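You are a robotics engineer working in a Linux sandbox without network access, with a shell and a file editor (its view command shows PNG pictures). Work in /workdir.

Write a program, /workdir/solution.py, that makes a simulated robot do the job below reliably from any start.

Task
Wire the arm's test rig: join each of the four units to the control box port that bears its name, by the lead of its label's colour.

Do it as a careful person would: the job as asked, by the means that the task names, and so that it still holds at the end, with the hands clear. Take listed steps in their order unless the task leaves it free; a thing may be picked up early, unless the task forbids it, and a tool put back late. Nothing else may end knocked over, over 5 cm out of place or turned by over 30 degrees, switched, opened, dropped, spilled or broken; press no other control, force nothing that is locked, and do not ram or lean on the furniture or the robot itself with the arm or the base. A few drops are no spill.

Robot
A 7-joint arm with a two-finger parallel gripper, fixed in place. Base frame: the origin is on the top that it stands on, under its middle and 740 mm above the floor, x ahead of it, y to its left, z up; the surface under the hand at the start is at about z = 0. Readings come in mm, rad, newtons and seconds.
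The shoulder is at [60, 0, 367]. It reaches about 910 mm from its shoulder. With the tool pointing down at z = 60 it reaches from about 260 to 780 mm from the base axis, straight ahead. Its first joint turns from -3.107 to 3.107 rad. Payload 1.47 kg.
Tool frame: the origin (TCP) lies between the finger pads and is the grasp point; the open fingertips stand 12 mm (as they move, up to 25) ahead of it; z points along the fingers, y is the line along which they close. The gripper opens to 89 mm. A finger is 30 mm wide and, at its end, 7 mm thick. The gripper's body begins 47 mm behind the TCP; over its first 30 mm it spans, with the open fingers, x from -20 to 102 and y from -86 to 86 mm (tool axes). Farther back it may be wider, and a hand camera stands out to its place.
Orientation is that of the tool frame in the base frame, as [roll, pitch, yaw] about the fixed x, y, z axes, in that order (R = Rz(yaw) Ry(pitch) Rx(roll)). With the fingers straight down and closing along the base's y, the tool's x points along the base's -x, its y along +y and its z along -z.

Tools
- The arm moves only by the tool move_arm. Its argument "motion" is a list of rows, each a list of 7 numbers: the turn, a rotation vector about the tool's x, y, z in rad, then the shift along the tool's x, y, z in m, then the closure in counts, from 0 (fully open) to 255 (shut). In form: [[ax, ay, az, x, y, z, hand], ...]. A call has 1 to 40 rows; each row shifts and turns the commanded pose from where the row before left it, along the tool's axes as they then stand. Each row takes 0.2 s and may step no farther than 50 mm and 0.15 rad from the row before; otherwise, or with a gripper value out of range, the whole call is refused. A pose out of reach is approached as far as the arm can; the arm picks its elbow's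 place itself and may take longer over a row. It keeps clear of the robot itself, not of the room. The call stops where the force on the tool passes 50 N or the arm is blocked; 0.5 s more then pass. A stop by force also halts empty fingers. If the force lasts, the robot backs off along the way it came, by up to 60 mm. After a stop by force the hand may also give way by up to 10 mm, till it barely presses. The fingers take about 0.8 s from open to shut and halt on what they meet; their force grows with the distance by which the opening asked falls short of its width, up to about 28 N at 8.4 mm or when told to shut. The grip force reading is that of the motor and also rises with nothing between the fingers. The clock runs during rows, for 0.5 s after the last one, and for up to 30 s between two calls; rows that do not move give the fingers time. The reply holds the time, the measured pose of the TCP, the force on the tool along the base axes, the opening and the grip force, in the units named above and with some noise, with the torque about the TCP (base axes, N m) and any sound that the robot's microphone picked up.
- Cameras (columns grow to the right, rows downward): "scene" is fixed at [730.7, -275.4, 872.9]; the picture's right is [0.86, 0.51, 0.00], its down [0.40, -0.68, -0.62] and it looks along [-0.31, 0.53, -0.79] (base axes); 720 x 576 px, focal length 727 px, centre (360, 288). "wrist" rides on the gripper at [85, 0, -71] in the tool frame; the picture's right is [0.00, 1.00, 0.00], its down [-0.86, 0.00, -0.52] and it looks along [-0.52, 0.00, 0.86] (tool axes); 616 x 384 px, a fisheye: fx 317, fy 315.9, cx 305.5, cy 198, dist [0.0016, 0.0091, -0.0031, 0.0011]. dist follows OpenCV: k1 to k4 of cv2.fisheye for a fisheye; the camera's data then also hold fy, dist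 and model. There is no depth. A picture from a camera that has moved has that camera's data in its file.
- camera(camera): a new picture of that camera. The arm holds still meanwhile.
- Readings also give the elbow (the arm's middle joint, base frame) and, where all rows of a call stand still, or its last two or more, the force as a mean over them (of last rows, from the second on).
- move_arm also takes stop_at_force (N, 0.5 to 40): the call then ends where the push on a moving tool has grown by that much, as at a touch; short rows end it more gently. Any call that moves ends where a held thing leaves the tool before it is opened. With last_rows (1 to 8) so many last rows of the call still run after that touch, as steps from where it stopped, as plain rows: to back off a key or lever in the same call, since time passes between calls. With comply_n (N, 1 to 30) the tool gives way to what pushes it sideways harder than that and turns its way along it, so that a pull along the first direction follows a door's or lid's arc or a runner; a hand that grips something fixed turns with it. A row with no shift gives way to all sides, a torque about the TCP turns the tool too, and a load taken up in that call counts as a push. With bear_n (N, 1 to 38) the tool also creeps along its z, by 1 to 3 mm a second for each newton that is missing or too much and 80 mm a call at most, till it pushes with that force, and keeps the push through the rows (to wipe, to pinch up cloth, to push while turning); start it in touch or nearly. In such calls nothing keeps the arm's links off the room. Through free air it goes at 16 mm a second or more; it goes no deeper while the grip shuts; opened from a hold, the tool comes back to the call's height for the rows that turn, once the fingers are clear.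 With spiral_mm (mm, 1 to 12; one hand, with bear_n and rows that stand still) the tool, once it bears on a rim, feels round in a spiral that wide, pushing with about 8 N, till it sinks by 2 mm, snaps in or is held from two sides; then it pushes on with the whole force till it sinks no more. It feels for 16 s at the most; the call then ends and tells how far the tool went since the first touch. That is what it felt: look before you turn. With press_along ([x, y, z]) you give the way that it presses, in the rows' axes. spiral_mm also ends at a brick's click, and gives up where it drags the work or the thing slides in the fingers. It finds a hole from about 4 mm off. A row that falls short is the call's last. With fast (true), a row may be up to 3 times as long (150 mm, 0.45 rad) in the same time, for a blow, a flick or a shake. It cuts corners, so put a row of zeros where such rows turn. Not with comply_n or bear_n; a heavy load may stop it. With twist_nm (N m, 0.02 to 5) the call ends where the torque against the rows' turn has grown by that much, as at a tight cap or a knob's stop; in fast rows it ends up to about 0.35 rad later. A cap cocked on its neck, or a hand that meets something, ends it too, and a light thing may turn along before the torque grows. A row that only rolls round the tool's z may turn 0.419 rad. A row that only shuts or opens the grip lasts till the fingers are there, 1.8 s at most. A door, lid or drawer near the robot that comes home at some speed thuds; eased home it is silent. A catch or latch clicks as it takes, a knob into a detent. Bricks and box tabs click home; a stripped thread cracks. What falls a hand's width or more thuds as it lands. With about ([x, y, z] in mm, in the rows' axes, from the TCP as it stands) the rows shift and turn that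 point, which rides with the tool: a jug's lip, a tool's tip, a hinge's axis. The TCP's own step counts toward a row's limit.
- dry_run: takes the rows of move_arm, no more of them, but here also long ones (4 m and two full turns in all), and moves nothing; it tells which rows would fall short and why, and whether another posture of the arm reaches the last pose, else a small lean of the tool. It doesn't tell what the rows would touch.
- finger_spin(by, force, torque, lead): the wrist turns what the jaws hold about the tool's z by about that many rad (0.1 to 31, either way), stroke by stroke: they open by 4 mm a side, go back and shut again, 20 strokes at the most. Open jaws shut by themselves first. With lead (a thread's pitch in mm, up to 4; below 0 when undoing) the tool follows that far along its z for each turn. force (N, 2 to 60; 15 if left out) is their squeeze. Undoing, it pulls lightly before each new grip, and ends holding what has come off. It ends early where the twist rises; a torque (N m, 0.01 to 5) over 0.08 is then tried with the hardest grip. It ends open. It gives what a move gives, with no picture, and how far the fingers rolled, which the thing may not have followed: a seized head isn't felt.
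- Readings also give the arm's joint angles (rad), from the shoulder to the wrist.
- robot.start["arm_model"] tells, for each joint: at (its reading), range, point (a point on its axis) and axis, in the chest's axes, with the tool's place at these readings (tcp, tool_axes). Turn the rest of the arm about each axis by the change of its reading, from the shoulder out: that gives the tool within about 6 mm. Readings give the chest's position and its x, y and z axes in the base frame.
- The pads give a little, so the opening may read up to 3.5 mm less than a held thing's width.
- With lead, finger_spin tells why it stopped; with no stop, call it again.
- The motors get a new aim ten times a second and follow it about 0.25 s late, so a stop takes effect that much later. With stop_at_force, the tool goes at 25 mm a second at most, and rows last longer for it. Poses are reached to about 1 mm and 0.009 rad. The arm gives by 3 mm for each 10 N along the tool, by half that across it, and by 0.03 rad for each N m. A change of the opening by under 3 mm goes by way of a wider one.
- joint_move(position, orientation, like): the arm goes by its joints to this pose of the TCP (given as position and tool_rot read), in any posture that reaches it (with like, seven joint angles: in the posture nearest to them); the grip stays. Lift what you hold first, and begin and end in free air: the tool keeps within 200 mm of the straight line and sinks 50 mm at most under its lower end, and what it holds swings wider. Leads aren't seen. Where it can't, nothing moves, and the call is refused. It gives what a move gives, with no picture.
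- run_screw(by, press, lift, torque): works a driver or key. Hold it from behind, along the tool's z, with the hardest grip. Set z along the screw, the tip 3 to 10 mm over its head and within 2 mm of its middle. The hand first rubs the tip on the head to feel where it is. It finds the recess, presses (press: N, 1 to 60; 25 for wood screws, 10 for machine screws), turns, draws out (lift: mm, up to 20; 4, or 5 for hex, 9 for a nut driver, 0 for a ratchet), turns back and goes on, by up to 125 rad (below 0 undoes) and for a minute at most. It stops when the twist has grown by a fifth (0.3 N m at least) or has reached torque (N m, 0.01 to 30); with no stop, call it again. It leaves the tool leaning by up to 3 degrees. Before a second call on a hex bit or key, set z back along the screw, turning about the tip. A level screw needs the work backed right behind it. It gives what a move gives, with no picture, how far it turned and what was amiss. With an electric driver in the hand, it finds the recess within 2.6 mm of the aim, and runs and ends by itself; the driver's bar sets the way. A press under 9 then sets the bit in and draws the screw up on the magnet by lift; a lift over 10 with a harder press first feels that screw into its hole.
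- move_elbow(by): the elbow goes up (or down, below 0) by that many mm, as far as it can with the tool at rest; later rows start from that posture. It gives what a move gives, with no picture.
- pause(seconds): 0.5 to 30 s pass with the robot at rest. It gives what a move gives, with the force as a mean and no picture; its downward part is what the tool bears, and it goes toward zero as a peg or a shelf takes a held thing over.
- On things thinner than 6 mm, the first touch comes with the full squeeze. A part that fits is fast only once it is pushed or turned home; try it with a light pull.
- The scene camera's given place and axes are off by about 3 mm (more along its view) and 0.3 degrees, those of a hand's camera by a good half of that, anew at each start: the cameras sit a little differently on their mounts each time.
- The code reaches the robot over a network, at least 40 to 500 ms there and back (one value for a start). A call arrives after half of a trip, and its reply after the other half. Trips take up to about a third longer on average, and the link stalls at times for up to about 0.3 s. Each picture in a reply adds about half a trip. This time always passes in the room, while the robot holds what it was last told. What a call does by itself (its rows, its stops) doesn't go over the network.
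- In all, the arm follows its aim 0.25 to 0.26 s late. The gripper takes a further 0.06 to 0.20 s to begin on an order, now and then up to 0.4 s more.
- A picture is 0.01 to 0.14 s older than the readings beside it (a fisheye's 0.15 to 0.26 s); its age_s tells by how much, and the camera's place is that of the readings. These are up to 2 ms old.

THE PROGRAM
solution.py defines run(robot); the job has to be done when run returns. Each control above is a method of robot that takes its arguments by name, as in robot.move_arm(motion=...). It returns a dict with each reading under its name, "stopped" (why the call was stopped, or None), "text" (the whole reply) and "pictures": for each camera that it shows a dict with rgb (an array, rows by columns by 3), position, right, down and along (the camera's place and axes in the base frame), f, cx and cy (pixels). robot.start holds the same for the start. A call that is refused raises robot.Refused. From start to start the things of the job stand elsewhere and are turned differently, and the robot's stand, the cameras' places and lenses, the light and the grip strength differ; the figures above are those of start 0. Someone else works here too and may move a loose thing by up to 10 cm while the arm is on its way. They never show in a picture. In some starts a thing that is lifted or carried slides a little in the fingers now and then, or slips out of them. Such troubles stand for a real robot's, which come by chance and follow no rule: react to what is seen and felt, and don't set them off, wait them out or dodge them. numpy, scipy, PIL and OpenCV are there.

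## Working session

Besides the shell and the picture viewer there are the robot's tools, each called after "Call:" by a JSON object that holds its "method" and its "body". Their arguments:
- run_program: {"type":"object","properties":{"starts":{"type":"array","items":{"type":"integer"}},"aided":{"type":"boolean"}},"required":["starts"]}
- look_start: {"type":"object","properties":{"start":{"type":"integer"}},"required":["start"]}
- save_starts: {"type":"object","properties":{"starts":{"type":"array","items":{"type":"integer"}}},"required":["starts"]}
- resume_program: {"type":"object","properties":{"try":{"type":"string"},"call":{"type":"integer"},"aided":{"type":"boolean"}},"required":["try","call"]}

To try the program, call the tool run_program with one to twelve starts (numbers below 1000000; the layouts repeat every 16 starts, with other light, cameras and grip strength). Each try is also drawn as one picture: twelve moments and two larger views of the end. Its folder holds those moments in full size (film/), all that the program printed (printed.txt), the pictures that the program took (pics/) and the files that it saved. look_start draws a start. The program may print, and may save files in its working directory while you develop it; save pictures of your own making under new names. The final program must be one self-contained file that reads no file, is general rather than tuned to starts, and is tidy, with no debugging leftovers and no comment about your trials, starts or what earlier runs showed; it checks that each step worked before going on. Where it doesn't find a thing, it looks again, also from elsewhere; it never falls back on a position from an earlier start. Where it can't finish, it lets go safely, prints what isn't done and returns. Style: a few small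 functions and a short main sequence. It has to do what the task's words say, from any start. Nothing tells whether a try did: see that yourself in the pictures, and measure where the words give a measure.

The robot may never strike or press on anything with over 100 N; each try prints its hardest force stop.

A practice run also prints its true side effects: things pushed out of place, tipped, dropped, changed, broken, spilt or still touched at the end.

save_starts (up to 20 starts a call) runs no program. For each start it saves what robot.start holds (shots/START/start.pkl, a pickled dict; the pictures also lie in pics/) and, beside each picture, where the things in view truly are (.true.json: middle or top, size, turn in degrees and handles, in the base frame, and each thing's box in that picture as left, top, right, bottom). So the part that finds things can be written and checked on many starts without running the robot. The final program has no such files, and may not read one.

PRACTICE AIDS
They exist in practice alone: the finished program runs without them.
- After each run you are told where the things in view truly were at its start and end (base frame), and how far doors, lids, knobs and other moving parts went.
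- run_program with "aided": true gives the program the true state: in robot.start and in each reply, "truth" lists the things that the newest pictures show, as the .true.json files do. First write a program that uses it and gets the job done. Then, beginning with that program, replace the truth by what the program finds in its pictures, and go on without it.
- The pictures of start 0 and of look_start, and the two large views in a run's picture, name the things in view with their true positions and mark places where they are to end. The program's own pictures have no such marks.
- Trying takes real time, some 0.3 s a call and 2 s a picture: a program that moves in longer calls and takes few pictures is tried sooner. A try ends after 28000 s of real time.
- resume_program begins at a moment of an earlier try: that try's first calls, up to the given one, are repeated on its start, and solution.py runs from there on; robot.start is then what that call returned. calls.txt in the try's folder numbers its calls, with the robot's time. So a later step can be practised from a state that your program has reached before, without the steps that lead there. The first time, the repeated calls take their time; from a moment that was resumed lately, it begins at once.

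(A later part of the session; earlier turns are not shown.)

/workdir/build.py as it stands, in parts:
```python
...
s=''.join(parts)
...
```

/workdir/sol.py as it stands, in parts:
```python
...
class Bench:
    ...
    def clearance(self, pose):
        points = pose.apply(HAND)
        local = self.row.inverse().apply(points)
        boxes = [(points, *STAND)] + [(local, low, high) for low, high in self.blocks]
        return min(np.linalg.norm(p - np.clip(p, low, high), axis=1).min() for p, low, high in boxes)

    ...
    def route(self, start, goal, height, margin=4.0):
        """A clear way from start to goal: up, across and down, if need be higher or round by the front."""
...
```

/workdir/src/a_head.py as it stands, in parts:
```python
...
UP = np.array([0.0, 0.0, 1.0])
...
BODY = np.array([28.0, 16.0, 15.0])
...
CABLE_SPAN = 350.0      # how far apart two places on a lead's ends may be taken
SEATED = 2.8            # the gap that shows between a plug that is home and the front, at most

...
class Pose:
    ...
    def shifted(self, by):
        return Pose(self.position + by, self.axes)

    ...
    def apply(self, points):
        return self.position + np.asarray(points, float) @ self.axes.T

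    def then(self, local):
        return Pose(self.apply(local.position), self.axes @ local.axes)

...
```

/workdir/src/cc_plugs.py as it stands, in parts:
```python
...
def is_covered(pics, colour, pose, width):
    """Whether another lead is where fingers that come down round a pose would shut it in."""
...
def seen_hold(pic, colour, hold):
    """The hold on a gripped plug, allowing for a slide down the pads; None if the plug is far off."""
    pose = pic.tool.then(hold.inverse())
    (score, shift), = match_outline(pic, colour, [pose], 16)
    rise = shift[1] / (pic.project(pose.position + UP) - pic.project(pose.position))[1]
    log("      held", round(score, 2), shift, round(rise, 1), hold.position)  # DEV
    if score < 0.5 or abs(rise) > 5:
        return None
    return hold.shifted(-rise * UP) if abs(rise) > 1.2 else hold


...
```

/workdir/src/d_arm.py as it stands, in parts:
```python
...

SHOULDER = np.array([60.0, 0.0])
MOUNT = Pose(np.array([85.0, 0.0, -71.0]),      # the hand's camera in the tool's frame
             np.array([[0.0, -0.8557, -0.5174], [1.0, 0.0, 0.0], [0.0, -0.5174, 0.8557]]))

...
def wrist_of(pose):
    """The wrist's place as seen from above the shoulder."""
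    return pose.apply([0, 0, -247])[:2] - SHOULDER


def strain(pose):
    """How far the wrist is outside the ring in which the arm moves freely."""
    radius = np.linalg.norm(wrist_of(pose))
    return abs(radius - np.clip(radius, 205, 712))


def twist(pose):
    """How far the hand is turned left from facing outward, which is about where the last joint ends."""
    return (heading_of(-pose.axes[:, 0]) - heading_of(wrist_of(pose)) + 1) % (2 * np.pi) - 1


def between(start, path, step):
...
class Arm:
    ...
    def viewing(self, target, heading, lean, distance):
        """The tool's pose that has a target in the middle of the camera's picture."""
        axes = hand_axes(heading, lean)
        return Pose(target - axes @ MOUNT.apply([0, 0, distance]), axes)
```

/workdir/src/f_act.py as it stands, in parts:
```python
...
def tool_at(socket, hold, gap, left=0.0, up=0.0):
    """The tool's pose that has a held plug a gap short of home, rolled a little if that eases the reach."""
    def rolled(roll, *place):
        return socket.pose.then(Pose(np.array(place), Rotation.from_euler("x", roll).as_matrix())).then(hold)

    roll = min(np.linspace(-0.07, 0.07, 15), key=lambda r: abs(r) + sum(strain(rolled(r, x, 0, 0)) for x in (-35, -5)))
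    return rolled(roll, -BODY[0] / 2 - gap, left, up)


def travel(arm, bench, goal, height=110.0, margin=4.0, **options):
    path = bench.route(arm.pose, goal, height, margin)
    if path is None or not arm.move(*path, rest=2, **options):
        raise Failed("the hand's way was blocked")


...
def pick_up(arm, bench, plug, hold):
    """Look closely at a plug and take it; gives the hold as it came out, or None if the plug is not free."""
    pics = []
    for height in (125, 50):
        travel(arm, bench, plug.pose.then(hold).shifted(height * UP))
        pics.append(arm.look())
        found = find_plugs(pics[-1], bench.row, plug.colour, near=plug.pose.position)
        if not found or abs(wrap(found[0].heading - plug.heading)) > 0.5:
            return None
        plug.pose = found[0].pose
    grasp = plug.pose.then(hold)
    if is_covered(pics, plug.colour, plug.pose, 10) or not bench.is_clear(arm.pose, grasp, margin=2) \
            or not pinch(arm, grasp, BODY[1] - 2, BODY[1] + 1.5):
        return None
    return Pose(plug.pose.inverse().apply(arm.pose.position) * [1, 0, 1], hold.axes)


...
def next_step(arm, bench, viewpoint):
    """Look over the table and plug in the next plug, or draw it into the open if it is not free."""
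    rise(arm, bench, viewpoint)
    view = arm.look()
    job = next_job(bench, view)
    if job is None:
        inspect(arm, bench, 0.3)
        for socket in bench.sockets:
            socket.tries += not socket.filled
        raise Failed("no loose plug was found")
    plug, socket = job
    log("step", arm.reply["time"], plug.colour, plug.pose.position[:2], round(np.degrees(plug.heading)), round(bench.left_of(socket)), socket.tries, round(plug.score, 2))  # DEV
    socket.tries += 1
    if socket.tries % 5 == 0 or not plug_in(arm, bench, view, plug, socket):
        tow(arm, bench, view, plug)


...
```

View /workdir/runs/016_start14/film.png

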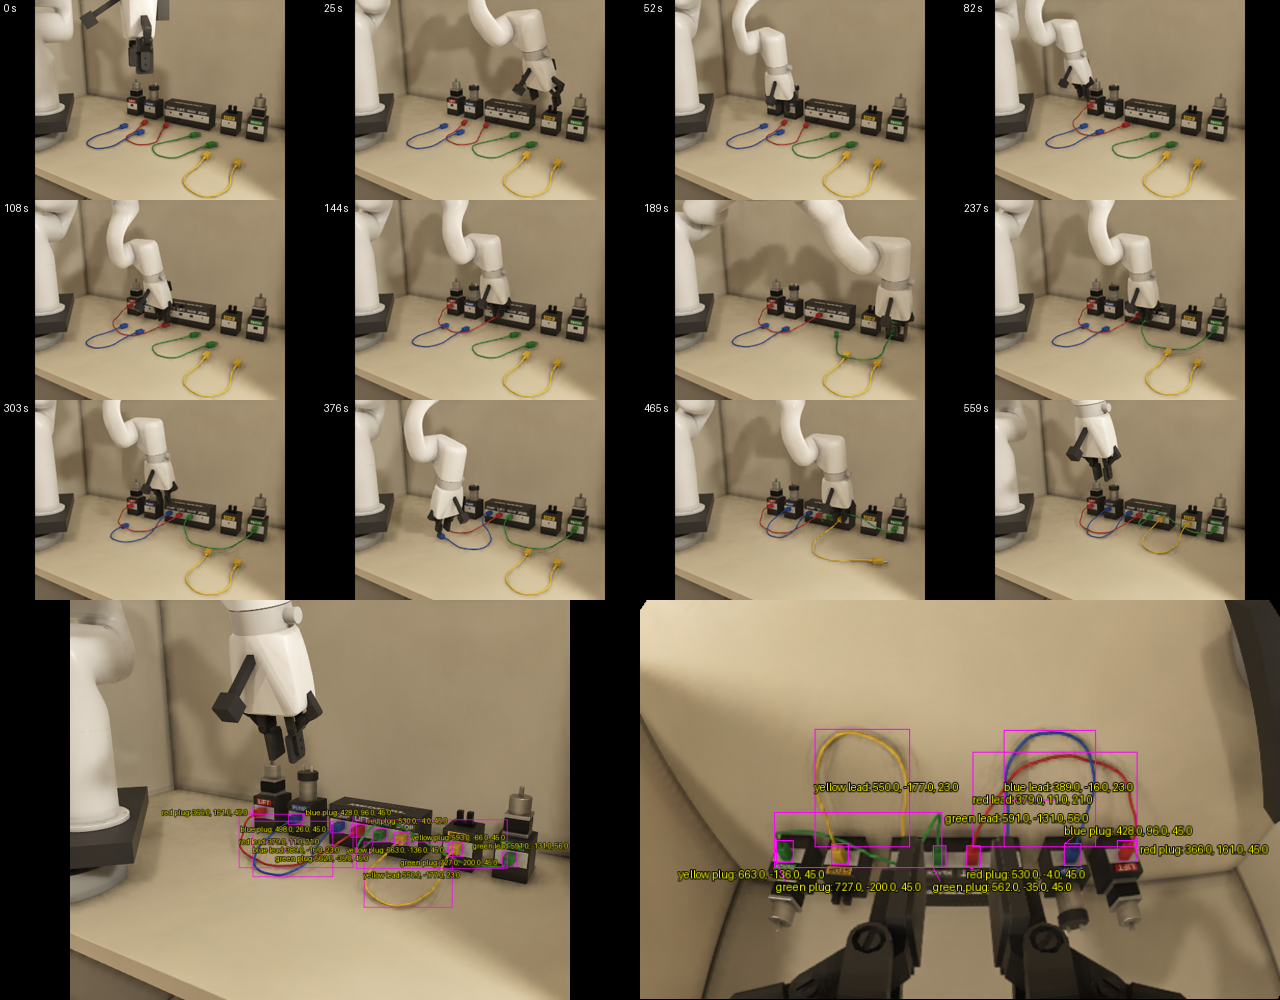

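```bash
cd /workdir && for s in 9 10 11 13 14 15; do grep "^holes\|^tints" runs/016_start$s/printed.txt | cut -c1-330; done; for s in 2 7 8; do grep "^holes" runs/014_start$s/printed.txt | cut -c1-330; done; for s in 1 3 5 6; do grep "^holes" runs/013_start$s/printed.txt | cut -c1-330; done
```

```text
holes [[-254.0, -253.8], [-164.7, -163.6, -163.5], [-65.2, -64.4, -64.3], [-21.9, -21.1, -20.5, -20.4], [22.4, 22.5, 22.8, 23.4], [66.5, 66.6, 67.0], [165.6, 165.9, 165.9], [255.4, 255.8]] 24
tints [0.7  0.92 0.09 0.05 0.07 0.09 0.66 0.76] [0 1 6 7] [3 2 1 0] likeness [[0.0, 0.97, 0.07, 0.0], [0.87, 0.0, 0.0, 0.37], [0.33, 0.0, 0.0, 0.97], [0.0, 0.14, 0.97, 0.0]]
holes [[-210.3, -209.5, -204.8], [-122.6, -121.9, -117.1], [-26.3, -25.9, -20.8, -15.4], [16.7, 21.9, 27.3, 28.6], [64.5, 69.7, 71.2], [107.0, 112.3, 113.7], [202.4, 207.5, 209.1]] 24
holes [[-254.0, -253.0, -252.5, -251.3, -247.2, -246.7], [-166.7, -165.4, -165.3, -163.9, -160.2, -159.4], [-70.4, -69.8, -68.7, -67.7, -64.4, -63.3, -58.7], [-27.3, -25.8, -24.8, -21.8, -20.7, -16.2, -16.0, -14.8, -13.9], [17.0, 17.8, 20.7, 22.2, 26.2, 26.6, 27.5, 28.7], [63.3, 64.9, 68.6, 69.3, 70.0, 71.3], [159.1, 161.1, 164.
tints [0.72 0.95 0.09 0.09 0.09 0.1  0.61 0.75] [0 1 6 7] [3 2 1 0] likeness [[0.0, 0.98, 0.08, 0.0], [0.95, 0.0, 0.0, 0.36], [0.44, 0.0, 0.0, 0.98], [0.0, 0.17, 0.97, 0.0]]
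holes [[-208.8, -207.5, -206.5], [-120.2, -118.4, -117.2], [-23.3, -20.9, -19.5, -17.0], [22.2, 23.8, 26.1, 27.0], [67.0, 69.0, 70.5], [110.1, 111.9, 113.8], [206.8, 208.0, 211.0]] 24
holes [[-252.9, -252.6, -251.6, -251.6, -250.6], [-164.4, -163.8, -162.6, -162.2, -161.6, -161.5], [-67.2, -66.3, -64.9, -64.0, -63.8, -63.5, -61.4], [-23.1, -21.6, -20.4, -20.3, -20.2, -18.3, -18.2, -18.1, -17.6], [20.0, 23.0, 23.1, 23.3, 24.7, 25.1, 25.5, 25.8], [66.2, 66.7, 67.8, 68.2, 69.1, 69.3], [163.4, 164.2, 164.3, 165.2
tints [0.75 0.92 0.08 0.07 0.07 0.08 0.6  0.74] [0 1 6 7] [3 2 1 0] likeness [[0.0, 0.98, 0.06, 0.0], [0.92, 0.0, 0.0, 0.37], [0.39, 0.0, 0.0, 0.98], [0.0, 0.09, 0.97, 0.0]]
holes [[-255.7, -255.0], [-166.0, -165.4, -164.2], [-67.4, -66.8, -65.8], [-23.5, -22.9, -22.1, -19.8], [20.2, 21.7, 23.8, 23.9], [65.5, 67.3, 67.4], [164.0, 165.2, 165.5], [254.2, 254.8]] 24
tints [0.76 0.89 0.1  0.06 0.07 0.09 0.67 0.82] [0 1 6 7] [3 2 1 0] likeness [[0.0, 0.97, 0.12, 0.0], [0.92, 0.0, 0.0, 0.38], [0.35, 0.0, 0.0, 0.96], [0.0, 0.06, 0.97, 0.0]]
holes [[-252.3, -250.2], [-164.4, -162.3, -160.5], [-67.8, -65.8, -63.3], [-25.0, -23.0, -20.1, -17.9], [19.8, 23.0, 25.3, 26.2], [66.1, 68.5, 69.6], [163.1, 165.4, 167.0], [253.3, 255.4]] 24
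tints [0.74 0.87 0.1  0.05 0.07 0.1  0.63 0.75] [0 1 6 7] [3 2 1 0] likeness [[0.0, 0.96, 0.07, 0.0], [0.92, 0.0, 0.0, 0.35], [0.36, 0.0, 0.0, 0.97], [0.0, 0.08, 0.98, 0.0]]
holes [[-252.8, -251.7], [-163.1, -161.8, -161.7], [-65.0, -63.5, -63.4], [-21.5, -20.0, -19.8, -18.1], [23.4, 23.7, 25.2, 26.1], [67.1, 68.4, 69.7], [164.3, 165.2, 167.5], [252.8, 256.0]] 24
tints [0.76 0.89 0.1  0.05 0.07 0.09 0.64 0.76] [0 1 6 7] [3 2 1 0] likeness [[0.0, 0.98, 0.1, 0.0], [0.9, 0.0, 0.0, 0.37], [0.34, 0.0, 0.0, 0.96], [0.0, 0.1, 0.98, 0.0]]
holes [[-252.6, -252.2], [-163.5, -162.8, -160.3], [-66.1, -64.8, -62.9], [-23.0, -21.4, -19.7, -15.5], [21.8, 23.4, 27.3, 28.4], [66.4, 69.8, 71.4], [162.8, 165.4, 168.0], [251.8, 255.3]] 24
holes [[-253.9, -251.8], [-165.2, -163.0, -162.2], [-67.5, -65.4, -64.7], [-24.2, -22.2, -21.4], [21.2, 21.8, 23.6, 25.7], [65.1, 66.4, 68.9], [162.4, 162.8, 166.0], [250.4, 254.2]] 23
holes [[-256.0, -255.4], [-166.3, -165.4, -165.3], [-66.9, -66.0, -65.3], [-22.6, -21.9, -20.8], [20.3, 20.6, 21.6, 22.4], [64.6, 64.6, 66.0], [164.1, 164.4, 166.0], [254.7, 255.5]] 23
holes [[-252.9, -251.2], [-165.1, -162.9, -160.0], [-68.8, -66.0, -63.5], [-25.9, -23.0, -20.7, -15.5], [19.9, 22.1, 26.7, 27.6], [64.9, 68.9, 70.5], [161.0, 163.6, 166.6], [249.7, 254.0]] 24
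holes [[-209.2, -208.7, -208.4], [-120.0, -118.7, -118.6], [-22.2, -20.3, -20.1, -19.0], [23.4, 23.7, 24.2, 24.7], [67.3, 68.2, 68.2], [110.9, 111.7, 112.2], [208.7, 209.3, 210.7]] 24
holes [[-252.5, -252.4, -252.2, -252.0, -251.8], [-163.4, -162.9, -162.3, -162.1, -162.1, -162.1], [-65.5, -64.7, -63.6, -63.6, -63.5, -63.3, -62.5], [-21.1, -20.0, -19.8, -19.8, -19.6, -19.5, -19.5, -19.4, -18.8], [22.4, 24.0, 24.1, 24.2, 24.3, 24.5, 24.5, 24.8], [67.6, 67.9, 68.0, 68.3, 68.4, 68.6], [165.7, 166.1, 166.1, 166.2
holes [[-210.1, -209.1, -209.0], [-119.6, -118.5, -118.3], [-20.1, -19.1, -18.5], [23.7, 23.8, 24.2], [67.7, 67.8, 68.2], [111.8, 111.9, 112.4], [210.8, 210.8, 211.5]] 22
holes [[-255.3, -255.1, -255.0, -254.8, -254.7], [-165.4, -165.1, -164.8, -164.7, -164.6, -164.5], [-66.1, -66.0, -65.7, -65.7, -65.7, -65.4], [-22.1, -22.1, -22.0, -21.8, -21.7, -21.7, -21.5, -21.5], [21.9, 21.9, 22.0, 22.0, 22.1, 22.1, 22.4, 22.5], [65.8, 65.8, 65.9, 65.9, 66.2, 66.5], [164.2, 164.3, 164.3, 164.7, 164.8, 165.2
holes [[-251.2, -251.0], [-163.3, -162.1, -158.9], [-67.4, -65.3, -61.9], [-25.0, -22.6, -19.0, -13.7], [20.0, 23.7, 29.0, 29.5], [66.3, 71.4, 72.5], [161.6, 166.4, 168.8], [252.0, 255.7]] 24
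```

```bash
cd /workdir && cat > ed.py <<'E'
def sub(f,a,b):
    f='/workdir/src/'+f; s=open(f).read(); assert s.count(a)==1,(f,a,s.count(a)); open(f,'w').write(s.replace(a,b))
E
python3 - <<'E'
from ed import sub
sub('a_head.py','SEATED = 2.8','SEATED = 3.6')
sub('d_arm.py','''def strain(pose):
    """How far the wrist is outside the ring in which the arm moves freely."""
    radius = np.linalg.norm(wrist_of(pose))
    return abs(radius - np.clip(radius, 205, 712))
''','''def strain(pose):
    """How far the wrist is outside the ring in which the arm moves freely."""
    radius = np.linalg.norm(wrist_of(pose))
    return abs(radius - np.clip(radius, *RING))


def eased(pose):
    """A pose to look from, shifted in or out till it is well within reach."""
    radius = np.linalg.norm(wrist_of(pose))
    return pose.shifted(np.append(wrist_of(pose), 0) * (np.clip(radius, RING[0] + 20, RING[1]) / radius - 1))
''')
sub('d_arm.py','''SHOULDER = np.array([60.0, 0.0])
''','''SHOULDER = np.array([60.0, 0.0])
RING = (203.0, 717.0)                           # the wrist's least and greatest distance from it
''')
sub('d_arm.py','''        return Pose(target - axes @ MOUNT.apply([0, 0, distance]), axes)''','''        return eased(Pose(target - axes @ MOUNT.apply([0, 0, distance]), axes))''')
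sub('f_act.py','''    def rolled(roll, *place):
        return socket.pose.then(Pose(np.array(place), Rotation.from_euler("x", roll).as_matrix())).then(hold)

    roll = min(np.linspace(-0.07, 0.07, 15), key=lambda r: abs(r) + sum(strain(rolled(r, x, 0, 0)) for x in (-35, -5)))
    return rolled(roll, -BODY[0] / 2 - gap, left, up)
''','''    place = np.array([-BODY[0] / 2 - gap, left, up])
    rolls = [Rotation.from_euler("x", roll).as_matrix() for roll in sorted(np.linspace(-0.07, 0.07, 29), key=abs)]
    return min((socket.pose.then(Pose(place, roll)).then(hold) for roll in rolls), key=strain)
''')
sub('f_act.py','''    path = all(0.12 < twist(pose) < 4.8 for pose in (grasp, *onward)) and bench.clearance(grasp) > 4 \\
        and bench.route(arm.pose, grasp, 160)''','''    path = strain(grasp) < 5 and all(0.12 < twist(pose) < 4.8 for pose in (grasp, *onward)) \\
        and bench.clearance(grasp) > 4 and bench.route(arm.pose, grasp, 160)''')
sub('f_act.py','''travel(arm, bench, plug.pose.then(hold).shifted(height * UP))''','''travel(arm, bench, eased(plug.pose.then(hold).shifted(height * UP)))''')
sub('f_act.py','is_covered(pics, plug.colour, plug.pose, 10)','is_covered(pics, plug.colour, plug.pose, 8)')
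sub('f_act.py','socket.tries % 5 == 0','socket.tries % 4 == 0')
sub('cc_plugs.py','''    if score < 0.5 or abs(rise) > 5:
        return None
    return hold.shifted(-rise * UP) if abs(rise) > 1.2 else hold
''','''    rise *= abs(shift[1]) > 5       # less is within the error of the grasp
    return hold.shifted(-rise * UP) if score > 0.5 and abs(rise) < 6 else None
''')
E
python3 build.py dev; python3 -c "import sol"
```

```text
(no output)
```

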